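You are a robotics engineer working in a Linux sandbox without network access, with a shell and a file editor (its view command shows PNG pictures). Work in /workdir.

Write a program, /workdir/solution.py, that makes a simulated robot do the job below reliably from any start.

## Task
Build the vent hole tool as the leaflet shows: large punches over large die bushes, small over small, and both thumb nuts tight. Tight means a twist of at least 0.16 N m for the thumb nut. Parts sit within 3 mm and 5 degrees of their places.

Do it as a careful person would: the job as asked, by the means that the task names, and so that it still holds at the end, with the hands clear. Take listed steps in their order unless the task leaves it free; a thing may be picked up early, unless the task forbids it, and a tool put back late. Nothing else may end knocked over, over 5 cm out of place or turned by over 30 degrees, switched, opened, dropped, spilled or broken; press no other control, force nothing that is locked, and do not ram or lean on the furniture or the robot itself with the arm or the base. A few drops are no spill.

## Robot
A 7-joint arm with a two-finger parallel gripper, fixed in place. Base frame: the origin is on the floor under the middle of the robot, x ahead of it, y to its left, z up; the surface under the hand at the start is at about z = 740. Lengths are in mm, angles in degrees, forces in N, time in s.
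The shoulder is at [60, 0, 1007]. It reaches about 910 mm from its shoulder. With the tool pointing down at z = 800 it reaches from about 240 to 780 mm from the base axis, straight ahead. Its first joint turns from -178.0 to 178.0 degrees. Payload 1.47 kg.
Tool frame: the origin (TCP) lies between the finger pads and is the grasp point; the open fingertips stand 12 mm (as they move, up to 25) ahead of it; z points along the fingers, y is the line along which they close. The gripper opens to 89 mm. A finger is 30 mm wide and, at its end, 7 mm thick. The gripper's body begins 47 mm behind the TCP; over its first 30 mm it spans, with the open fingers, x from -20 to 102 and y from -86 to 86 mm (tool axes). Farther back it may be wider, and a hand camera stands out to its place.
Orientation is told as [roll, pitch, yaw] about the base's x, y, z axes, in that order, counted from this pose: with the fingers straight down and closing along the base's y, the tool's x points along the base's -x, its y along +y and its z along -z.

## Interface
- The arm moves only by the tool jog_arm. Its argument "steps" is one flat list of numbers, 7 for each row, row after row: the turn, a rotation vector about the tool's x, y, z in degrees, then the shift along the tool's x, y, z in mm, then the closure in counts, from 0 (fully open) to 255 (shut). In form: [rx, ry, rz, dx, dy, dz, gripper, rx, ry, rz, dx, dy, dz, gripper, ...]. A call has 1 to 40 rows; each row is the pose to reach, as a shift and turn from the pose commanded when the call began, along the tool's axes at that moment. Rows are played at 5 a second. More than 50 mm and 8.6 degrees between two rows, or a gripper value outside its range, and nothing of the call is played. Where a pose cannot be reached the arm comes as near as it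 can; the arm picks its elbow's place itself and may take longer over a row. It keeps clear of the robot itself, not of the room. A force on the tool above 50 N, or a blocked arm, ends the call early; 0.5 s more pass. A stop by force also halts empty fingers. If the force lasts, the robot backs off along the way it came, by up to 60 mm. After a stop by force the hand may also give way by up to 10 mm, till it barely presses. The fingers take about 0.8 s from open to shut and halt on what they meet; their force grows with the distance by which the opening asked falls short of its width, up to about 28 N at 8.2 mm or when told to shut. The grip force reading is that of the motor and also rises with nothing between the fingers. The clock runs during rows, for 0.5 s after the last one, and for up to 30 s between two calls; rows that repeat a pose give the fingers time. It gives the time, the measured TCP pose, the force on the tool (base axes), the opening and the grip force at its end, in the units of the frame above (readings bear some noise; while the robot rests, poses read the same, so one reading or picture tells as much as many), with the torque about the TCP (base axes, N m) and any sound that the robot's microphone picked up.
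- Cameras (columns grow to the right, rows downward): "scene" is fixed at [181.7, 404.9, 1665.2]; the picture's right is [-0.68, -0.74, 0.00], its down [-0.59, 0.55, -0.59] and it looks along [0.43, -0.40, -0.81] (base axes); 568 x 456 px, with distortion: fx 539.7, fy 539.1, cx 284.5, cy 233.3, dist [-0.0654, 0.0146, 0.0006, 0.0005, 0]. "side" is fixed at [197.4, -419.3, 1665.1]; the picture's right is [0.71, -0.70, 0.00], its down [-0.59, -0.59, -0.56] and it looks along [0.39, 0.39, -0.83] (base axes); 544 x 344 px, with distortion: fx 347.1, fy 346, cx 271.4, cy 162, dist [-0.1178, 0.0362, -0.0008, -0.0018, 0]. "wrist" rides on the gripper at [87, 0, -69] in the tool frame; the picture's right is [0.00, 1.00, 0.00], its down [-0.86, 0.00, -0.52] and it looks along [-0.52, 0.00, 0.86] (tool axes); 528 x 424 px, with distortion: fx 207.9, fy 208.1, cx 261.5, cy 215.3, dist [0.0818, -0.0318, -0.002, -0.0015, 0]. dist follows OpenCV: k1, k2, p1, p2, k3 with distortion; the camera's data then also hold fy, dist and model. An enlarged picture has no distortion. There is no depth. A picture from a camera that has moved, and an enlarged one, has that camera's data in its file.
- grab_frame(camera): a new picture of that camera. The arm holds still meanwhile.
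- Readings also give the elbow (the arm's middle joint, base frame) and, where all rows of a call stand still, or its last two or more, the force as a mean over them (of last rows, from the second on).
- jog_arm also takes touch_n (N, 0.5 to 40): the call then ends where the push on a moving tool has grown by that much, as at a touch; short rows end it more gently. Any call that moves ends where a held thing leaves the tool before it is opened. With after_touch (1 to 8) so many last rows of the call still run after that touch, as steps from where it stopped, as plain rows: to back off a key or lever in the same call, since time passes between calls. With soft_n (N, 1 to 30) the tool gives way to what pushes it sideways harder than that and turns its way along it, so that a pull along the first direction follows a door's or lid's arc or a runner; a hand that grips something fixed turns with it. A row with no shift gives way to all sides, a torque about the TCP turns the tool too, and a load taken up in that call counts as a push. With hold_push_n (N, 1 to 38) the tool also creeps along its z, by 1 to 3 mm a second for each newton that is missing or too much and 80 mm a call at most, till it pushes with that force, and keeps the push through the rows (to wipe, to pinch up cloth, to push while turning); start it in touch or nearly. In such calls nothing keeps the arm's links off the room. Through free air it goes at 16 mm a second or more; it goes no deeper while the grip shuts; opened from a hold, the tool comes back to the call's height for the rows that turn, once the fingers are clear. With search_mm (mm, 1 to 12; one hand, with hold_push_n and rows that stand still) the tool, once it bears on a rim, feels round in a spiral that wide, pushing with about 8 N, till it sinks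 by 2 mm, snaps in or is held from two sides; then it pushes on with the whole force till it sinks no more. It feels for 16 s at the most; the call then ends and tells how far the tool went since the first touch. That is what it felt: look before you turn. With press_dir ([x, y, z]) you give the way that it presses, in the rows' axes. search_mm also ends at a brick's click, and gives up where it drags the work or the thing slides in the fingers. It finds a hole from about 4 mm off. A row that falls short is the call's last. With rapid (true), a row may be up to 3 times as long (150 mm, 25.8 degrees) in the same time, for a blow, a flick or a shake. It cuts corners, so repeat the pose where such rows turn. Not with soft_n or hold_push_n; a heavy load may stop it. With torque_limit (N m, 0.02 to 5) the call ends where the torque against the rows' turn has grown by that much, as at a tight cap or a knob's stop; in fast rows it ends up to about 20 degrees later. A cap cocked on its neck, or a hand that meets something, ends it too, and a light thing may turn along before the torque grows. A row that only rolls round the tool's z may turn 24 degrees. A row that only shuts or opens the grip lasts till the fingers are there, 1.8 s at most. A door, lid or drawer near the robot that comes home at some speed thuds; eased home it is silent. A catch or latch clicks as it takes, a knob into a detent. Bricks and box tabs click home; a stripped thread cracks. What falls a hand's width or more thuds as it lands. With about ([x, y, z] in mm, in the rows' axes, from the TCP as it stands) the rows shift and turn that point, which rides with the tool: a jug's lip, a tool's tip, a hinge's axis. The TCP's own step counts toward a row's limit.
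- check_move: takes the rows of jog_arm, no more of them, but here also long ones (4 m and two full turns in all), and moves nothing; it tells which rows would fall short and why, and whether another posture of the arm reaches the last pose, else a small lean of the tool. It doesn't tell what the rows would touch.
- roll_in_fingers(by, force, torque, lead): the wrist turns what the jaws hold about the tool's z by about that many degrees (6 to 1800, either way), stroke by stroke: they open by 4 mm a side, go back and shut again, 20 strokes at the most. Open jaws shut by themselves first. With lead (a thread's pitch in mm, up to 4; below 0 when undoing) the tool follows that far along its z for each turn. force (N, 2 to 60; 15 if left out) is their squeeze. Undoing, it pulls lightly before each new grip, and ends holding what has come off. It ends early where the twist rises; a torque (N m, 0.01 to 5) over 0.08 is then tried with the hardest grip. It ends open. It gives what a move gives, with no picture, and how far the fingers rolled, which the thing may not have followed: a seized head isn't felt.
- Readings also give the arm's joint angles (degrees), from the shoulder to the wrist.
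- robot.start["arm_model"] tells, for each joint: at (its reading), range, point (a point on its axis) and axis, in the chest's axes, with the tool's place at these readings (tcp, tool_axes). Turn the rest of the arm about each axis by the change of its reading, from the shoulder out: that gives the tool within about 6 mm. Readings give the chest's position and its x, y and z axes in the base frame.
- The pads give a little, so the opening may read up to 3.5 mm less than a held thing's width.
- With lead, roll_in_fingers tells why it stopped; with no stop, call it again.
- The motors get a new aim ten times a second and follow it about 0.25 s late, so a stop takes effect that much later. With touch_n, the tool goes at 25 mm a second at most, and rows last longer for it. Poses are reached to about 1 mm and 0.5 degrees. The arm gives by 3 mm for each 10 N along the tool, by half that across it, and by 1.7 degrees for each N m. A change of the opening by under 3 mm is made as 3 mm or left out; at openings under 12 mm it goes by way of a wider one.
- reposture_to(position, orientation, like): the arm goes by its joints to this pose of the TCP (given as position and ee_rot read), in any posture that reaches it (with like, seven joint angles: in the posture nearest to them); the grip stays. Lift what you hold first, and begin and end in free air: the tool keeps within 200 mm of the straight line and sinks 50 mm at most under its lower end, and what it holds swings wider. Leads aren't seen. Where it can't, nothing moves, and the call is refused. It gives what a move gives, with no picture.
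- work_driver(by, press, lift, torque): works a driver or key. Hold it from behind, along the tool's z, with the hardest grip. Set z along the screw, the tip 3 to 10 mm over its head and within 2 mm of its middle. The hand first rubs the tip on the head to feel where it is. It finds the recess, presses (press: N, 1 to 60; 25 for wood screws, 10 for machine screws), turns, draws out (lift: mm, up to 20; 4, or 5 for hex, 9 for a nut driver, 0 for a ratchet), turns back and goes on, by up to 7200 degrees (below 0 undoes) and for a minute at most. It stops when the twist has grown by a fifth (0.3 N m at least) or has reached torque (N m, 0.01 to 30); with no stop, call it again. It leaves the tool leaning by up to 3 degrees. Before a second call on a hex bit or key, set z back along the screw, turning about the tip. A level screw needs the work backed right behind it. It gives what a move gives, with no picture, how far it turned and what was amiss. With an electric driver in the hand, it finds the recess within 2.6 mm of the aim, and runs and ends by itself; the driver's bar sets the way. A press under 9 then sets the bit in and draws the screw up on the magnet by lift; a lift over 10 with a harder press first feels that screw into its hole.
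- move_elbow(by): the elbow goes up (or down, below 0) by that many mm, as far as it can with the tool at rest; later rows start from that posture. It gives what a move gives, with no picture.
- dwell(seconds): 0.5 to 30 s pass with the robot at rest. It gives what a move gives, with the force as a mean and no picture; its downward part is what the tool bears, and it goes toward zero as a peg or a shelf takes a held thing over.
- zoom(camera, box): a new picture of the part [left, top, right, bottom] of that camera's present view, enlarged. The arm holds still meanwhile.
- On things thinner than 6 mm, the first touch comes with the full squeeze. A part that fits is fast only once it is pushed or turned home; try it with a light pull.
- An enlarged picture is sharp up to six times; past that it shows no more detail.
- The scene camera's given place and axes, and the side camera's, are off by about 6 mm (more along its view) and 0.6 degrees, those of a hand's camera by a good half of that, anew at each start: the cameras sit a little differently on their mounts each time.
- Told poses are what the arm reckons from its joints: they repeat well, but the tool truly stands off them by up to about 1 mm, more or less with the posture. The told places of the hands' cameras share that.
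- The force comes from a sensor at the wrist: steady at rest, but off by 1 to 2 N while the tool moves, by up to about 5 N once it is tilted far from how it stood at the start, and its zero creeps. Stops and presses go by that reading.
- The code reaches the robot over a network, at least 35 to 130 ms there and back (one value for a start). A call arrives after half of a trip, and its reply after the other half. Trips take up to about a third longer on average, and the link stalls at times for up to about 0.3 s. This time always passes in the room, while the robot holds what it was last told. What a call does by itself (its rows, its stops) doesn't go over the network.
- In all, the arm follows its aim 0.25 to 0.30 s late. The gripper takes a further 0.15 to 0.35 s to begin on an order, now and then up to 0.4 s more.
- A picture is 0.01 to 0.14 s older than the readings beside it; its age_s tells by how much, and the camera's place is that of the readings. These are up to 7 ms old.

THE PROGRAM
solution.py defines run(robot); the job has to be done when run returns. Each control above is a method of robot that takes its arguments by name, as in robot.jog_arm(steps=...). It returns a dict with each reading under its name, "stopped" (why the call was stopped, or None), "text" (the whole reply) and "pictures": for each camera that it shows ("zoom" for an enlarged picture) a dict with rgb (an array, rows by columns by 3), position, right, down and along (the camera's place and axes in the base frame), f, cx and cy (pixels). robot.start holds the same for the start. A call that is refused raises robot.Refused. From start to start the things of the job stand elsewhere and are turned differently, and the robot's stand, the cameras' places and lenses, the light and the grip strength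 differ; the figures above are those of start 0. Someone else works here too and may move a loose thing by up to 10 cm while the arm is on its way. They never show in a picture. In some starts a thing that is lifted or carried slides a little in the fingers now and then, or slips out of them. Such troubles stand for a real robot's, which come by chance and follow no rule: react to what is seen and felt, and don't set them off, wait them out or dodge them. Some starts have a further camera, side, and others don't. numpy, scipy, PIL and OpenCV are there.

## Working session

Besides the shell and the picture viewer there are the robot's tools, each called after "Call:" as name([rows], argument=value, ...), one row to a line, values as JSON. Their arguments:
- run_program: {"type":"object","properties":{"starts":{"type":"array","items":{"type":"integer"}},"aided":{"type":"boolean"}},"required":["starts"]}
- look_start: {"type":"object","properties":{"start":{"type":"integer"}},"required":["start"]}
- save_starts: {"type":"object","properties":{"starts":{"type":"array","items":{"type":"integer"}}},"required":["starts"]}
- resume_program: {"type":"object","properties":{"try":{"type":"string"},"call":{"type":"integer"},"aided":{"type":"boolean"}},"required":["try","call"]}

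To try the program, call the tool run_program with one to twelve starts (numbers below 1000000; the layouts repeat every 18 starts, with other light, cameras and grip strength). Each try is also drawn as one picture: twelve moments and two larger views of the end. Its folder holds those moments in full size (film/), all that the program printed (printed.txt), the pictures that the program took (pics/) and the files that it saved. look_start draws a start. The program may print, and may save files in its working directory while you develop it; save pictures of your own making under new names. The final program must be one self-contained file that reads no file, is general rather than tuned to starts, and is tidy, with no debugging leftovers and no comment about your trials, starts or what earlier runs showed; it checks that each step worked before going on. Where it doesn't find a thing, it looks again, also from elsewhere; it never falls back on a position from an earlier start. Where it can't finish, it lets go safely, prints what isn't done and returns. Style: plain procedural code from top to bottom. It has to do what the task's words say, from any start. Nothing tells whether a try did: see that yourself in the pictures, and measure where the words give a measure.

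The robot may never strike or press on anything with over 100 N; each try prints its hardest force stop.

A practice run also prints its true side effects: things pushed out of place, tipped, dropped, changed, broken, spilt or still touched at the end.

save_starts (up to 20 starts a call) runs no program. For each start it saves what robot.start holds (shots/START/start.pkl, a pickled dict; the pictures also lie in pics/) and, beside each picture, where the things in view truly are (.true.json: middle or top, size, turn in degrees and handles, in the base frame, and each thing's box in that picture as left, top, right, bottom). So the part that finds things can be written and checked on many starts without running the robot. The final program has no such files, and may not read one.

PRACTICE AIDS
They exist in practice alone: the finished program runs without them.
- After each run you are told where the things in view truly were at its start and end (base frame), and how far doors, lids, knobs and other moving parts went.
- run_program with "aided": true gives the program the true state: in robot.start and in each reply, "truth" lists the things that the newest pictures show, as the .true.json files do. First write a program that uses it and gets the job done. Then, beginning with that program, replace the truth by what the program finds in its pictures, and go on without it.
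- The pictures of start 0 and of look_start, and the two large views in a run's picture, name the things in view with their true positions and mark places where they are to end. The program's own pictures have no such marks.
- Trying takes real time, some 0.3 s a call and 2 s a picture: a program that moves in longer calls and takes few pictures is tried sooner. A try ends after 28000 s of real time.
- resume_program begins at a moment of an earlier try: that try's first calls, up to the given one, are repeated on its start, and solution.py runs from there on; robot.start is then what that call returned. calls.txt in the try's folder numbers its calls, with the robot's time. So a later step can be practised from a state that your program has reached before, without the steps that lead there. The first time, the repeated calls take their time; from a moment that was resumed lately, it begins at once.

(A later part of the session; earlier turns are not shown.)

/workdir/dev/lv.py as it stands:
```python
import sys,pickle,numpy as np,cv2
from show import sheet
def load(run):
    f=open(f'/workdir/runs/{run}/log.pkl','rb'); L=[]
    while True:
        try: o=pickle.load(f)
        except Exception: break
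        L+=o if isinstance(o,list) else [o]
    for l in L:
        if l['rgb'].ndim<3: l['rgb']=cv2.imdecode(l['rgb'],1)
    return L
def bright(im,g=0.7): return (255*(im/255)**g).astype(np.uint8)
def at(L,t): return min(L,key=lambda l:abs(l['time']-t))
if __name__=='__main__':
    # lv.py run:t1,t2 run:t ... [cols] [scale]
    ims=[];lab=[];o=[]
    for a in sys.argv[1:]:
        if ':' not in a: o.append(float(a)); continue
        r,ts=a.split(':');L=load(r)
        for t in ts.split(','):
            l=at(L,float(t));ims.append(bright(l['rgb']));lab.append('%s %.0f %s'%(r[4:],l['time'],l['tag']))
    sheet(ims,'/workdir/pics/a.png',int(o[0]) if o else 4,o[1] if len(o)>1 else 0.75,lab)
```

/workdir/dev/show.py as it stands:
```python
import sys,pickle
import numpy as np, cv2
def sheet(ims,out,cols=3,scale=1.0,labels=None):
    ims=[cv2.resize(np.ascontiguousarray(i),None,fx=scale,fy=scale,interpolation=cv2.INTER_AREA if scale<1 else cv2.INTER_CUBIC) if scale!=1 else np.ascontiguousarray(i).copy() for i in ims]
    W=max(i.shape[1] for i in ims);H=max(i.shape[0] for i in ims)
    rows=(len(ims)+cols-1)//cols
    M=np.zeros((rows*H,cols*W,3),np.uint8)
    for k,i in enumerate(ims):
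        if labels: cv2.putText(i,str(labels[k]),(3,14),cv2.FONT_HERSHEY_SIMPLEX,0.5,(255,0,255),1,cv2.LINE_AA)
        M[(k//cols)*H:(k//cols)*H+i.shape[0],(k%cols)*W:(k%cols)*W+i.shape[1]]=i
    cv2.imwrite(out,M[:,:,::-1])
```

Call:
run_program(starts=[0,1,2,3,4,5,7,10,12,13,15,16])

```text
start 0: the program ran to its end; ended at 155 s after 107 calls; force stops 0; side effects: none; picture: runs/017_start0/film.png
truly, at the start (base frame, mm): large die bush middle [786.0, 241.0, 751.0], turned 44.0 degrees; large spring sleeve middle [774.0, -383.0, 751.0], turned 3.0 degrees; large punch middle [821.0, -256.0, 760.0], turned 44.0 degrees; small die bush middle [632.0, 170.0, 751.0], turned -53.0 degrees; small spring sleeve middle [673.0, -30.0, 751.0], turned -71.0 degrees; small punch middle [775.0, 17.0, 760.0], turned -143.0 degrees; large die bush middle [691.0, 165.0, 751.0], turned -173.0 degrees; large spring sleeve middle [480.0, -144.0, 751.0], turned 90.0 degrees; large punch middle [670.0, -294.0, 760.0], turned -79.0 degrees; small die bush middle [496.0, 174.0, 751.0], turned -178.0 degrees; small spring sleeve middle [520.0, -239.0, 751.0], turned 44.0 degrees; small punch middle [510.0, -421.0, 760.0], turned 151.0 degrees; punch guide middle [639.0, 308.0, 746.0], turned -90.0 degrees; striker bar middle [726.0, 326.0, 745.0], turned -84.0 degrees; brass spacer middle [790.0, 110.0, 747.0], turned 129.0 degrees; buffer ring middle [696.0, -119.0, 744.0], turned -151.0 degrees
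truly, at the end (base frame, mm): large die bush middle [786.0, 241.0, 751.0], turned 44.0 degrees; large spring sleeve middle [774.0, -383.0, 751.0], turned 3.0 degrees; large punch middle [821.0, -256.0, 760.0], turned 44.0 degrees; small die bush middle [632.0, 170.0, 751.0], turned -53.0 degrees; small spring sleeve middle [673.0, -30.0, 751.0], turned -71.0 degrees; small punch middle [775.0, 17.0, 760.0], turned -143.0 degrees; large die bush middle [691.0, 165.0, 751.0], turned -173.0 degrees; large spring sleeve middle [480.0, -144.0, 751.0], turned 90.0 degrees; large punch middle [670.0, -294.0, 760.0], turned -79.0 degrees; small die bush middle [496.0, 174.0, 751.0], turned -178.0 degrees; small spring sleeve middle [520.0, -239.0, 751.0], turned 44.0 degrees; small punch middle [510.0, -421.0, 760.0], turned 151.0 degrees; punch guide middle [639.0, 308.0, 746.0], turned -90.0 degrees; striker bar middle [610.0, 50.0, 767.0], turned -90.0 degrees; brass spacer middle [790.0, 110.0, 747.0], turned 129.0 degrees; buffer ring middle [696.0, -119.0, 744.0], turned -151.0 degrees
mem 537 built 0 surveys 2 t 155.1

start 1: the program ran to its end; ended at 116 s after 87 calls; force stops 0; side effects: none; picture: runs/017_start1/film.png
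truly, at the start (base frame, mm): large die bush middle [672.0, -47.0, 751.0], turned 34.0 degrees; large spring sleeve middle [412.0, -220.0, 751.0], turned 116.0 degrees; large punch middle [551.0, -299.0, 760.0], turned 79.0 degrees; small die bush middle [723.0, -57.0, 751.0], turned 70.0 degrees; small spring sleeve middle [486.0, -278.0, 751.0], turned 163.0 degrees; small punch middle [368.0, -463.0, 760.0], turned 154.0 degrees; large die bush middle [422.0, 377.0, 751.0], turned 160.0 degrees; large spring sleeve middle [540.0, -340.0, 751.0], turned 176.0 degrees; large punch middle [678.0, -140.0, 760.0], turned 149.0 degrees; small die bush middle [568.0, 384.0, 751.0], turned 119.0 degrees; small spring sleeve middle [617.0, -239.0, 751.0], turned 57.0 degrees; small punch middle [673.0, -194.0, 760.0], turned -33.0 degrees; punch guide middle [443.0, 182.0, 746.0], turned -157.0 degrees; striker bar middle [641.0, 187.0, 745.0], turned -85.0 degrees; brass spacer middle [755.0, -4.0, 747.0], turned -137.0 degrees; buffer ring middle [635.0, 11.0, 744.0], turned 48.0 degrees
truly, at the end (base frame, mm): large die bush middle [672.0, -47.0, 751.0], turned 34.0 degrees; large spring sleeve middle [412.0, -220.0, 751.0], turned 116.0 degrees; large punch middle [551.0, -299.0, 760.0], turned 79.0 degrees; small die bush middle [723.0, -57.0, 751.0], turned 70.0 degrees; small spring sleeve middle [486.0, -278.0, 751.0], turned 163.0 degrees; small punch middle [368.0, -463.0, 760.0], turned 154.0 degrees; large die bush middle [422.0, 377.0, 751.0], turned 160.0 degrees; large spring sleeve middle [540.0, -340.0, 751.0], turned 176.0 degrees; large punch middle [678.0, -140.0, 760.0], turned 149.0 degrees; small die bush middle [568.0, 384.0, 751.0],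 turned 119.0 degrees; small spring sleeve middle [617.0, -239.0, 751.0], turned 57.0 degrees; small punch middle [673.0, -194.0, 760.0], turned -33.0 degrees; punch guide middle [412.0, 138.0, 746.0], turned -158.0 degrees; striker bar middle [640.0, 184.0, 745.0], turned -88.0 degrees; brass spacer middle [755.0, -4.0, 747.0], turned -137.0 degrees; buffer ring middle [635.0, 11.0, 744.0], turned 48.0 degrees
mem 313 built 0 surveys 2 t 116.3

start 2: the program ran to its end; ended at 159 s after 126 calls; force stops 0; side effects: none; picture: runs/017_start2/film.png
truly, at the start (base frame, mm): large die bush middle [763.0, 277.0, 751.0], turned 41.0 degrees; large spring sleeve middle [493.0, -98.0, 751.0], turned -160.0 degrees; large punch middle [560.0, -109.0, 760.0], turned -172.0 degrees; small die bush middle [523.0, 128.0, 751.0], turned 48.0 degrees; small spring sleeve middle [431.0, -426.0, 751.0], turned -70.0 degrees; small punch middle [749.0, -262.0, 760.0], turned 119.0 degrees; large die bush middle [513.0, 169.0, 751.0], turned -53.0 degrees; large spring sleeve middle [682.0, -164.0, 751.0], turned 153.0 degrees; large punch middle [784.0, -377.0, 760.0], turned 32.0 degrees; small die bush middle [474.0, 102.0, 751.0], turned 87.0 degrees; small spring sleeve middle [477.0, -179.0, 751.0], turned -106.0 degrees; small punch middle [657.0, -321.0, 760.0], turned -130.0 degrees; punch guide middle [623.0, 219.0, 746.0], turned -93.0 degrees; striker bar middle [714.0, 70.0, 745.0], turned 101.0 degrees; brass spacer middle [658.0, -237.0, 747.0], turned -69.0 degrees; buffer ring middle [662.0, -119.0, 744.0], turned 161.0 degrees
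truly, at the end (base frame, mm): large die bush middle [763.0, 277.0, 751.0], turned 41.0 degrees; large spring sleeve middle [493.0, -98.0, 751.0], turned -160.0 degrees; large punch middle [560.0, -109.0, 760.0], turned -172.0 degrees; small die bush middle [523.0, 128.0, 751.0], turned 48.0 degrees; small spring sleeve middle [431.0, -426.0, 751.0], turned -70.0 degrees; small punch middle [749.0, -262.0, 760.0], turned 119.0 degrees; large die bush middle [513.0, 169.0, 751.0], turned -53.0 degrees; large spring sleeve middle [682.0, -164.0, 751.0], turned 153.0 degrees; large punch middle [784.0, -377.0, 760.0], turned 32.0 degrees; small die bush middle [474.0, 102.0, 751.0], turned 87.0 degrees; small spring sleeve middle [477.0, -179.0, 751.0], turned -106.0 degrees; small punch middle [657.0, -321.0, 760.0], turned -130.0 degrees; punch guide middle [625.0, 220.0, 746.0], turned -94.0 degrees; striker bar middle [706.0, 68.0, 745.0], turned 104.0 degrees; brass spacer middle [658.0, -237.0, 747.0], turned -69.0 degrees; buffer ring middle [662.0, -119.0, 744.0], turned 161.0 degrees
mem 327 built 0 surveys 3 t 158.8

start 3: the program ran to its end; ended at 164 s after 129 calls; force stops 0; side effects: none; picture: runs/017_start3/film.png
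truly, at the start (base frame, mm): large die bush middle [740.0, 177.0, 751.0], turned 74.0 degrees; large spring sleeve middle [671.0, 17.0, 751.0], turned -25.0 degrees; large punch middle [682.0, 164.0, 760.0], turned 126.0 degrees; small die bush middle [584.0, 219.0, 751.0], turned 42.0 degrees; small spring sleeve middle [490.0, -391.0, 751.0], turned -91.0 degrees; small punch middle [505.0, -170.0, 760.0], turned -133.0 degrees; large die bush middle [692.0, 111.0, 751.0], turned -81.0 degrees; large spring sleeve middle [602.0, -183.0, 751.0], turned 97.0 degrees; large punch middle [642.0, -39.0, 760.0], turned -35.0 degrees; small die bush middle [828.0, 286.0, 751.0], turned -27.0 degrees; small spring sleeve middle [620.0, -126.0, 751.0], turned 80.0 degrees; small punch middle [558.0, -148.0, 760.0], turned 104.0 degrees; punch guide middle [471.0, -25.0, 746.0], turned 109.0 degrees; striker bar middle [503.0, 272.0, 745.0], turned -79.0 degrees; brass spacer middle [670.0, 395.0, 747.0], turned 41.0 degrees; buffer ring middle [436.0, 144.0, 744.0], turned 0.0 degrees
truly, at the end (base frame, mm): large die bush middle [740.0, 177.0, 751.0], turned 74.0 degrees; large spring sleeve middle [671.0, 17.0, 751.0], turned -25.0 degrees; large punch middle [682.0, 164.0, 760.0], turned 126.0 degrees; small die bush middle [584.0, 219.0, 751.0], turned 42.0 degrees; small spring sleeve middle [490.0, -391.0, 751.0], turned -91.0 degrees; small punch middle [505.0, -170.0, 760.0], turned -133.0 degrees; large die bush middle [692.0, 111.0, 751.0], turned -81.0 degrees; large spring sleeve middle [602.0, -183.0, 751.0], turned 97.0 degrees; large punch middle [642.0, -39.0, 760.0], turned -35.0 degrees; small die bush middle [828.0, 286.0, 751.0], turned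 -27.0 degrees; small spring sleeve middle [620.0, -126.0, 751.0], turned 80.0 degrees; small punch middle [558.0, -148.0, 760.0], turned 104.0 degrees; punch guide middle [500.0, -14.0, 764.0], turned 171.0 degrees; striker bar middle [538.0, 144.0, 745.0], turned -152.0 degrees; brass spacer middle [670.0, 395.0, 747.0], turned 41.0 degrees; buffer ring middle [436.0, 144.0, 744.0], turned 0.0 degrees
mem 321 built 0 surveys 3 t 163.9

start 4: the program ran to its end; ended at 177 s after 131 calls; force stops 0; side effects: none; picture: runs/017_start4/film.png
truly, at the start (base frame, mm): large die bush middle [637.0, -11.0, 751.0], turned -79.0 degrees; large spring sleeve middle [574.0, -177.0, 751.0], turned -166.0 degrees; large punch middle [466.0, 46.0, 760.0], turned -124.0 degrees; small die bush middle [488.0, 193.0, 751.0], turned -179.0 degrees; small spring sleeve middle [698.0, 60.0, 751.0], turned -19.0 degrees; small punch middle [666.0, -219.0, 760.0], turned 23.0 degrees; large die bush middle [617.0, 305.0, 751.0], turned 74.0 degrees; large spring sleeve middle [503.0, -160.0, 751.0], turned -149.0 degrees; large punch middle [745.0, -52.0, 760.0], turned 168.0 degrees; small die bush middle [447.0, 186.0, 751.0], turned -10.0 degrees; small spring sleeve middle [508.0, -281.0, 751.0], turned -95.0 degrees; small punch middle [747.0, -176.0, 760.0], turned -87.0 degrees; punch guide middle [641.0, 158.0, 746.0], turned -96.0 degrees; striker bar middle [356.0, 197.0, 745.0], turned 87.0 degrees; brass spacer middle [744.0, 109.0, 747.0], turned -9.0 degrees; buffer ring middle [725.0, 165.0, 744.0], turned -169.0 degrees
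truly, at the end (base frame, mm): large die bush middle [637.0, -11.0, 751.0], turned -79.0 degrees; large spring sleeve middle [574.0, -177.0, 751.0], turned -166.0 degrees; large punch middle [466.0, 46.0, 760.0], turned -124.0 degrees; small die bush middle [488.0, 193.0, 751.0], turned -179.0 degrees; small spring sleeve middle [698.0, 60.0, 751.0], turned -19.0 degrees; small punch middle [666.0, -219.0, 760.0], turned 23.0 degrees; large die bush middle [617.0, 305.0, 751.0], turned 74.0 degrees; large spring sleeve middle [503.0, -160.0, 751.0], turned -149.0 degrees; large punch middle [745.0, -52.0, 760.0], turned 168.0 degrees; small die bush middle [447.0, 186.0, 751.0], turned -10.0 degrees; small spring sleeve middle [508.0, -281.0, 751.0], turned -95.0 degrees; small punch middle [747.0, -176.0, 760.0], turned -87.0 degrees; punch guide middle [644.0, 160.0, 746.0], turned -95.0 degrees; striker bar middle [560.0, 0.0, 767.0], turned -90.0 degrees; brass spacer middle [744.0, 109.0, 747.0], turned -9.0 degrees; buffer ring middle [725.0, 165.0, 744.0], turned -169.0 degrees
mem 527 built 0 surveys 3 t 177.1

start 5: the program ran to its end; ended at 164 s after 126 calls; force stops 0; side effects: none; picture: runs/017_start5/film.png
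truly, at the start (base frame, mm): large die bush middle [696.0, -141.0, 751.0], turned -76.0 degrees; large spring sleeve middle [743.0, -340.0, 751.0], turned 141.0 degrees; large punch middle [604.0, -150.0, 760.0], turned 123.0 degrees; small die bush middle [396.0, 52.0, 751.0], turned -90.0 degrees; small spring sleeve middle [583.0, -192.0, 751.0], turned -62.0 degrees; small punch middle [654.0, -83.0, 760.0], turned 174.0 degrees; large die bush middle [486.0, -109.0, 751.0], turned -72.0 degrees; large spring sleeve middle [581.0, -553.0, 751.0], turned 142.0 degrees; large punch middle [525.0, -184.0, 760.0], turned 0.0 degrees; small die bush middle [430.0, 179.0, 751.0], turned 177.0 degrees; small spring sleeve middle [633.0, -199.0, 751.0], turned 143.0 degrees; small punch middle [440.0, -456.0, 760.0], turned 152.0 degrees; punch guide middle [580.0, 298.0, 746.0], turned 85.0 degrees; striker bar middle [699.0, 71.0, 745.0], turned -92.0 degrees; brass spacer middle [364.0, 157.0, 747.0], turned 147.0 degrees; buffer ring middle [427.0, -102.0, 744.0], turned 2.0 degrees
truly, at the end (base frame, mm): 
mem 319 built 0 surveys 3 t 164.1

start 7: the program ran to its end; ended at 284 s after 189 calls; force stops 0; side effects: none; picture: runs/017_start7/film.png
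truly, at the start (base frame, mm): large die bush middle [621.0, 188.0, 751.0], turned 0.0 degrees; large spring sleeve middle [442.0, 43.0, 751.0], turned 127.0 degrees; large punch middle [504.0, -315.0, 760.0], turned 68.0 degrees; small die bush middle [614.0, 300.0, 751.0], turned -42.0 degrees; small spring sleeve middle [399.0, -3.0, 751.0], turned -74.0 degrees; small punch middle [623.0, -248.0, 760.0], turned -50.0 degrees; large die bush middle [555.0, 54.0, 751.0], turned -128.0 degrees; large spring sleeve middle [557.0, -392.0, 751.0], turned -64.0 degrees; large punch middle [498.0, -161.0, 760.0], turned -113.0 degrees; small die bush middle [482.0, 38.0, 751.0], turned -179.0 degrees; small spring sleeve middle [725.0, -50.0, 751.0], turned 16.0 degrees; small punch middle [690.0, -52.0, 760.0], turned 163.0 degrees; punch guide middle [470.0, 449.0, 746.0], turned -75.0 degrees; striker bar middle [697.0, 363.0, 745.0], turned 108.0 degrees; brass spacer middle [551.0, 4.0, 747.0], turned -78.0 degrees; buffer ring middle [533.0, 200.0, 744.0], turned 110.0 degrees
truly, at the end (base frame, mm): large die bush middle [621.0, 188.0, 751.0], turned 0.0 degrees; large spring sleeve middle [442.0, 43.0, 751.0], turned 127.0 degrees; large punch middle [504.0, -315.0, 760.0], turned 68.0 degrees; small die bush middle [614.0, 300.0, 751.0], turned -42.0 degrees; small spring sleeve middle [399.0, -3.0, 751.0], turned -74.0 degrees; small punch middle [623.0, -248.0, 760.0], turned -50.0 degrees; large die bush middle [555.0, 54.0, 751.0], turned -128.0 degrees; large spring sleeve middle [557.0, -392.0, 751.0], turned -64.0 degrees; large punch middle [498.0, -161.0, 760.0], turned -113.0 degrees; small die bush middle [482.0, 38.0, 751.0], turned -179.0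 degrees; small spring sleeve middle [725.0, -50.0, 751.0], turned 16.0 degrees; small punch middle [690.0, -52.0, 760.0], turned 163.0 degrees; punch guide middle [610.0, 50.0, 768.0], turned -90.0 degrees; striker bar middle [464.0, 216.0, 745.0], turned 36.0 degrees; brass spacer middle [551.0, 4.0, 747.0], turned -78.0 degrees; buffer ring middle [533.0, 200.0, 744.0], turned 110.0 degrees
mem 539 built 0 surveys 3 t 283.5

start 10: the program ran to its end; ended at 126 s after 100 calls; force stops 0; side effects: none; picture: runs/017_start10/film.png
truly, at the start (base frame, mm): large die bush middle [614.0, 277.0, 751.0], turned -95.0 degrees; large spring sleeve middle [574.0, -102.0, 751.0], turned -14.0 degrees; large punch middle [552.0, 2.0, 760.0], turned 113.0 degrees; small die bush middle [348.0, 589.0, 751.0], turned 115.0 degrees; small spring sleeve middle [629.0, 176.0, 751.0], turned -42.0 degrees; small punch middle [672.0, 5.0, 760.0], turned 173.0 degrees; large die bush middle [615.0, 604.0, 751.0], turned -143.0 degrees; large spring sleeve middle [521.0, -214.0, 751.0], turned -161.0 degrees; large punch middle [563.0, -222.0, 760.0], turned -147.0 degrees; small die bush middle [475.0, 408.0, 751.0], turned 17.0 degrees; small spring sleeve middle [556.0, 39.0, 751.0], turned 3.0 degrees; small punch middle [529.0, -112.0, 760.0], turned 3.0 degrees; punch guide middle [609.0, 465.0, 746.0], turned -98.0 degrees; striker bar middle [718.0, 434.0, 745.0], turned -114.0 degrees; brass spacer middle [375.0, 531.0, 747.0], turned -156.0 degrees; buffer ring middle [495.0, -75.0, 744.0], turned -103.0 degrees
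truly, at the end (base frame, mm): large die bush middle [614.0, 277.0, 751.0], turned -95.0 degrees; large spring sleeve middle [574.0, -102.0, 751.0], turned -14.0 degrees; large punch middle [552.0, 2.0, 760.0], turned 113.0 degrees; small die bush middle [348.0, 589.0, 751.0], turned 115.0 degrees; small spring sleeve middle [629.0, 176.0, 751.0], turned -42.0 degrees; small punch middle [672.0, 5.0, 760.0], turned 173.0 degrees; large die bush middle [615.0, 604.0, 751.0], turned -143.0 degrees; large spring sleeve middle [521.0, -214.0, 751.0], turned -161.0 degrees; large punch middle [563.0, -222.0, 760.0], turned -147.0 degrees; small die bush middle [475.0, 408.0, 751.0], turned 17.0 degrees; small spring sleeve middle [556.0, 39.0, 751.0], turned 3.0 degrees; small punch middle [529.0, -112.0, 760.0], turned 3.0 degrees; punch guide middle [609.0, 465.0, 746.0], turned -98.0 degrees; striker bar middle [560.0, 200.0, 767.0], turned -90.0 degrees; brass spacer middle [375.0, 531.0, 747.0], turned -156.0 degrees; buffer ring middle [495.0, -75.0, 744.0], turned -103.0 degrees
mem 319 built 0 surveys 2 t 126.4

start 12: the program ran to its end; ended at 376 s after 207 calls; force stops 0; side effects: none; picture: runs/017_start12/film.png
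truly, at the start (base frame, mm): large die bush middle [541.0, 176.0, 751.0], turned 179.0 degrees; large spring sleeve middle [498.0, -384.0, 751.0], turned 92.0 degrees; large punch middle [649.0, -121.0, 760.0], turned 112.0 degrees; small die bush middle [710.0, 28.0, 751.0], turned 78.0 degrees; small spring sleeve middle [599.0, -499.0, 751.0], turned -107.0 degrees; small punch middle [461.0, -307.0, 760.0], turned -166.0 degrees; large die bush middle [416.0, 135.0, 751.0], turned 118.0 degrees; large spring sleeve middle [757.0, -358.0, 751.0], turned -17.0 degrees; large punch middle [790.0, -246.0, 760.0], turned -178.0 degrees; small die bush middle [442.0, 44.0, 751.0], turned -11.0 degrees; small spring sleeve middle [545.0, -194.0, 751.0], turned 131.0 degrees; small punch middle [755.0, -72.0, 760.0], turned 179.0 degrees; punch guide middle [634.0, 308.0, 746.0], turned -91.0 degrees; striker bar middle [709.0, 315.0, 745.0], turned -81.0 degrees; brass spacer middle [506.0, 340.0, 747.0], turned -39.0 degrees; buffer ring middle [446.0, -79.0, 744.0], turned -70.0 degrees
truly, at the end (base frame, mm): large die bush middle [541.0, 176.0, 751.0], turned 179.0 degrees; large spring sleeve middle [498.0, -384.0, 751.0], turned 92.0 degrees; large punch middle [649.0, -121.0, 760.0], turned 112.0 degrees; small die bush middle [710.0, 28.0, 751.0], turned 78.0 degrees; small spring sleeve middle [599.0, -499.0, 751.0], turned -107.0 degrees; small punch middle [461.0, -307.0, 760.0], turned -166.0 degrees; large die bush middle [416.0, 135.0, 751.0], turned 118.0 degrees; large spring sleeve middle [757.0, -358.0, 751.0], turned -17.0 degrees; large punch middle [790.0, -246.0, 760.0], turned -178.0 degrees; small die bush middle [442.0, 44.0, 751.0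], turned -11.0 degrees; small spring sleeve middle [545.0, -194.0, 751.0], turned 131.0 degrees; small punch middle [755.0, -72.0, 760.0], turned 179.0 degrees; punch guide middle [666.0, 54.0, 746.0], turned -86.0 degrees; striker bar middle [560.0, 6.0, 854.0], turned -90.0 degrees; brass spacer middle [506.0, 340.0, 747.0], turned -39.0 degrees; buffer ring middle [446.0, -79.0, 744.0], turned -70.0 degrees
mem 536 built 0 surveys 3 t 376.3

start 13: the program ran to its end; ended at 153 s after 126 calls; force stops 0; side effects: none; picture: runs/017_start13/film.png
truly, at the start (base frame, mm): large die bush middle [676.0, -79.0, 751.0], turned -72.0 degrees; large spring sleeve middle [755.0, -175.0, 751.0], turned -20.0 degrees; large punch middle [621.0, 36.0, 760.0], turned 58.0 degrees; small die bush middle [366.0, -3.0, 751.0], turned -134.0 degrees; small spring sleeve middle [560.0, -196.0, 751.0], turned -136.0 degrees; small punch middle [646.0, -432.0, 760.0], turned -132.0 degrees; large die bush middle [539.0, 364.0, 751.0], turned 40.0 degrees; large spring sleeve middle [418.0, -343.0, 751.0], turned 77.0 degrees; large punch middle [386.0, -288.0, 760.0], turned -166.0 degrees; small die bush middle [505.0, 101.0, 751.0], turned -33.0 degrees; small spring sleeve middle [485.0, -213.0, 751.0], turned 33.0 degrees; small punch middle [493.0, -141.0, 760.0], turned 9.0 degrees; punch guide middle [453.0, 330.0, 746.0], turned -86.0 degrees; striker bar middle [659.0, 173.0, 745.0], turned -100.0 degrees; brass spacer middle [753.0, 147.0, 747.0], turned -25.0 degrees; buffer ring middle [668.0, 21.0, 744.0], turned -133.0 degrees
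truly, at the end (base frame, mm): large die bush middle [676.0, -79.0, 751.0], turned -72.0 degrees; large spring sleeve middle [755.0, -175.0, 751.0], turned -20.0 degrees; large punch middle [621.0, 36.0, 760.0], turned 58.0 degrees; small die bush middle [366.0, -3.0, 751.0], turned -134.0 degrees; small spring sleeve middle [560.0, -196.0, 751.0], turned -136.0 degrees; small punch middle [646.0, -432.0, 760.0], turned -132.0 degrees; large die bush middle [539.0, 364.0, 751.0], turned 40.0 degrees; large spring sleeve middle [418.0, -343.0, 751.0], turned 77.0 degrees; large punch middle [386.0, -288.0, 760.0], turned -166.0 degrees; small die bush middle [505.0, 101.0, 751.0], turned -33.0 degrees; small spring sleeve middle [485.0, -213.0, 751.0], turned 33.0 degrees; small punch middle [493.0, -141.0, 760.0], turned 9.0 degrees; punch guide middle [473.0, 270.0, 746.0], turned -85.0 degrees; striker bar middle [658.0, 174.0, 745.0], turned -103.0 degrees; brass spacer middle [753.0, 147.0, 747.0], turned -25.0 degrees; buffer ring middle [668.0, 21.0, 744.0], turned -133.0 degrees
mem 315 built 0 surveys 3 t 153.0

start 15: the program ran to its end; ended at 190 s after 148 calls; force stops 0; side effects: none; picture: runs/017_start15/film.png
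truly, at the start (base frame, mm): large die bush middle [639.0, 13.0, 751.0], turned -172.0 degrees; large spring sleeve middle [615.0, -116.0, 751.0], turned -17.0 degrees; large punch middle [678.0, -50.0, 760.0], turned 172.0 degrees; small die bush middle [565.0, 340.0, 751.0], turned -25.0 degrees; small spring sleeve middle [704.0, -123.0, 751.0], turned -115.0 degrees; small punch middle [461.0, -19.0, 760.0], turned -150.0 degrees; large die bush middle [720.0, 121.0, 751.0], turned 131.0 degrees; large spring sleeve middle [530.0, -119.0, 751.0], turned -72.0 degrees; large punch middle [531.0, -357.0, 760.0], turned 21.0 degrees; small die bush middle [654.0, 315.0, 751.0], turned 71.0 degrees; small spring sleeve middle [809.0, -307.0, 751.0], turned 8.0 degrees; small punch middle [628.0, -395.0, 760.0], turned 122.0 degrees; punch guide middle [428.0, 197.0, 746.0], turned 157.0 degrees; striker bar middle [606.0, 470.0, 745.0], turned -62.0 degrees; brass spacer middle [867.0, 306.0, 747.0], turned -114.0 degrees; buffer ring middle [649.0, 219.0, 744.0], turned -25.0 degrees
truly, at the end (base frame, mm): large die bush middle [639.0, 13.0, 751.0], turned -172.0 degrees; large spring sleeve middle [615.0, -116.0, 751.0], turned -17.0 degrees; large punch middle [678.0, -50.0, 760.0], turned 172.0 degrees; small die bush middle [565.0, 340.0, 751.0], turned -25.0 degrees; small spring sleeve middle [704.0, -123.0, 751.0], turned -115.0 degrees; small punch middle [461.0, -19.0, 760.0], turned -150.0 degrees; large die bush middle [720.0, 121.0, 751.0], turned 131.0 degrees; large spring sleeve middle [530.0, -119.0, 751.0], turned -72.0 degrees; large punch middle [531.0, -357.0, 760.0], turned 21.0 degrees; small die bush middle [654.0, 315.0, 751.0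], turned 71.0 degrees; small spring sleeve middle [809.0, -307.0, 751.0], turned 8.0 degrees; small punch middle [628.0, -395.0, 760.0], turned 122.0 degrees; punch guide middle [460.0, 149.0, 746.0], turned -177.0 degrees; striker bar middle [567.0, 230.0, 745.0], turned -35.0 degrees; brass spacer middle [867.0, 306.0, 747.0], turned -114.0 degrees; buffer ring middle [649.0, 219.0, 744.0], turned -25.0 degrees
mem 532 built 0 surveys 3 t 189.8

start 16: the program ran to its end; ended at 278 s after 178 calls; force stops 0; side effects: none; picture: runs/017_start16/film.png
truly, at the start (base frame, mm): large die bush middle [758.0, 79.0, 751.0], turned 161.0 degrees; large spring sleeve middle [454.0, -464.0, 751.0], turned 11.0 degrees; large punch middle [795.0, -79.0, 760.0], turned -16.0 degrees; small die bush middle [728.0, 157.0, 751.0], turned 127.0 degrees; small spring sleeve middle [539.0, -213.0, 751.0], turned -140.0 degrees; small punch middle [544.0, 89.0, 760.0], turned 89.0 degrees; large die bush middle [489.0, 364.0, 751.0], turned -35.0 degrees; large spring sleeve middle [615.0, -214.0, 751.0], turned -168.0 degrees; large punch middle [645.0, -287.0, 760.0], turned -162.0 degrees; small die bush middle [694.0, 81.0, 751.0], turned -169.0 degrees; small spring sleeve middle [674.0, -48.0, 751.0], turned 116.0 degrees; small punch middle [431.0, -115.0, 760.0], turned 28.0 degrees; punch guide middle [662.0, 269.0, 746.0], turned -86.0 degrees; striker bar middle [805.0, 332.0, 745.0], turned 49.0 degrees; brass spacer middle [572.0, 278.0, 747.0], turned 133.0 degrees; buffer ring middle [533.0, 161.0, 744.0], turned 72.0 degrees
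truly, at the end (base frame, mm): 
mem 540 built 0 surveys 3 t 278.0
```

```bash
cd /workdir/dev && cat > t21.py <<'E'
from lv import *
import glob
ims=[];lab=[]
for run in sorted(glob.glob('../runs/017_*')):
    run=run.split('/')[-1]; L=[l for l in load(run) if l['tag'] and l['tag'].startswith('near ')]
    for l in L[::3]: ims.append(bright(l['rgb'])); lab.append(run[4:]+' %.0f '%l['time']+l['tag'][5:])
sheet(ims,'/workdir/pics/a.png',6,0.55,lab)
E
python3 t21.py; grep -h "INJECT\|FOUND" ../runs/017_*/dbg.txt | cut -c8-100 | paste - - 
```

```text
INJECT striker bar hover [608.8  49.9 888.1]	FOUND None
INJECT striker bar 5/35 [633.  163.  904.8]	FOUND striker bar 640.8,184.0,740.0 y272.1 s0.91
INJECT striker bar 13/19 [559.5 199.3 887.5]	FOUND None
INJECT punch guide 11/19 [560.9   2.8 905.5]	FOUND punch guide 666.0,53.9,740.0 y94.3 s0.55
INJECT striker bar 13/19 [559.5  -0.9 887.8]	FOUND None
INJECT striker bar 3/16 [649.1 154.4 904.8]	FOUND striker bar 658.6,172.7,740.0 y77.4 s0.92
INJECT punch guide 6/19 [500.  185.3 905.5]	FOUND punch guide 472.9,269.8,740.0 y95.2 s0.69
INJECT punch guide 8/26 [476.3 125.1 905.2]	FOUND punch guide 460.2,148.9,740.0 y2.6 s0.71
INJECT striker bar 10/24 [562.3 179.3 904.6]	FOUND striker bar 567.2,230.1,740.0 y144.7 s0.93
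INJECT punch guide 12/18 [610.2   0.5 887.8]	FOUND punch guide 731.1,-62.4,740.0 y70.9 s0.53
INJECT striker bar 29/39 [612.9  14.4 905. ]	FOUND None
INJECT punch guide 3/19 [621.8 199.4 905.1]	FOUND punch guide 624.9,219.9,740.0 y85.5 s0.70
INJECT striker bar 3/16 [703.1  54.  905.2]	FOUND striker bar 705.6,68.0,740.0 y283.9 s0.91
INJECT striker bar 19/36 [540.6  92.5 905. ]	FOUND striker bar 538.1,143.4,740.0 y28.2 s0.92
INJECT punch guide 13/32 [516.2 -13.7 905.2]	FOUND None
INJECT punch guide 3/15 [630.7 139.4 904.9]	FOUND punch guide 643.8,160.3,740.0 y84.8 s0.72
INJECT striker bar hover [560.2   0.  887.5]	FOUND None
INJECT striker bar 0/34 [699.4  70.8 886.8]	FOUND striker bar 690.4,72.1,740.0 y269.5 s0.93
INJECT punch guide 23/35 [562.8  -0.1 905.5]	FOUND punch guide 647.1,-29.2,740.0 y85.9 s0.56
INJECT striker bar 5/19 [494.6 179.2 905.3]	FOUND striker bar 463.4,215.6,740.0 y36.4 s0.89
INJECT punch guide hover [609.5  49.6 888. ]	FOUND None
```

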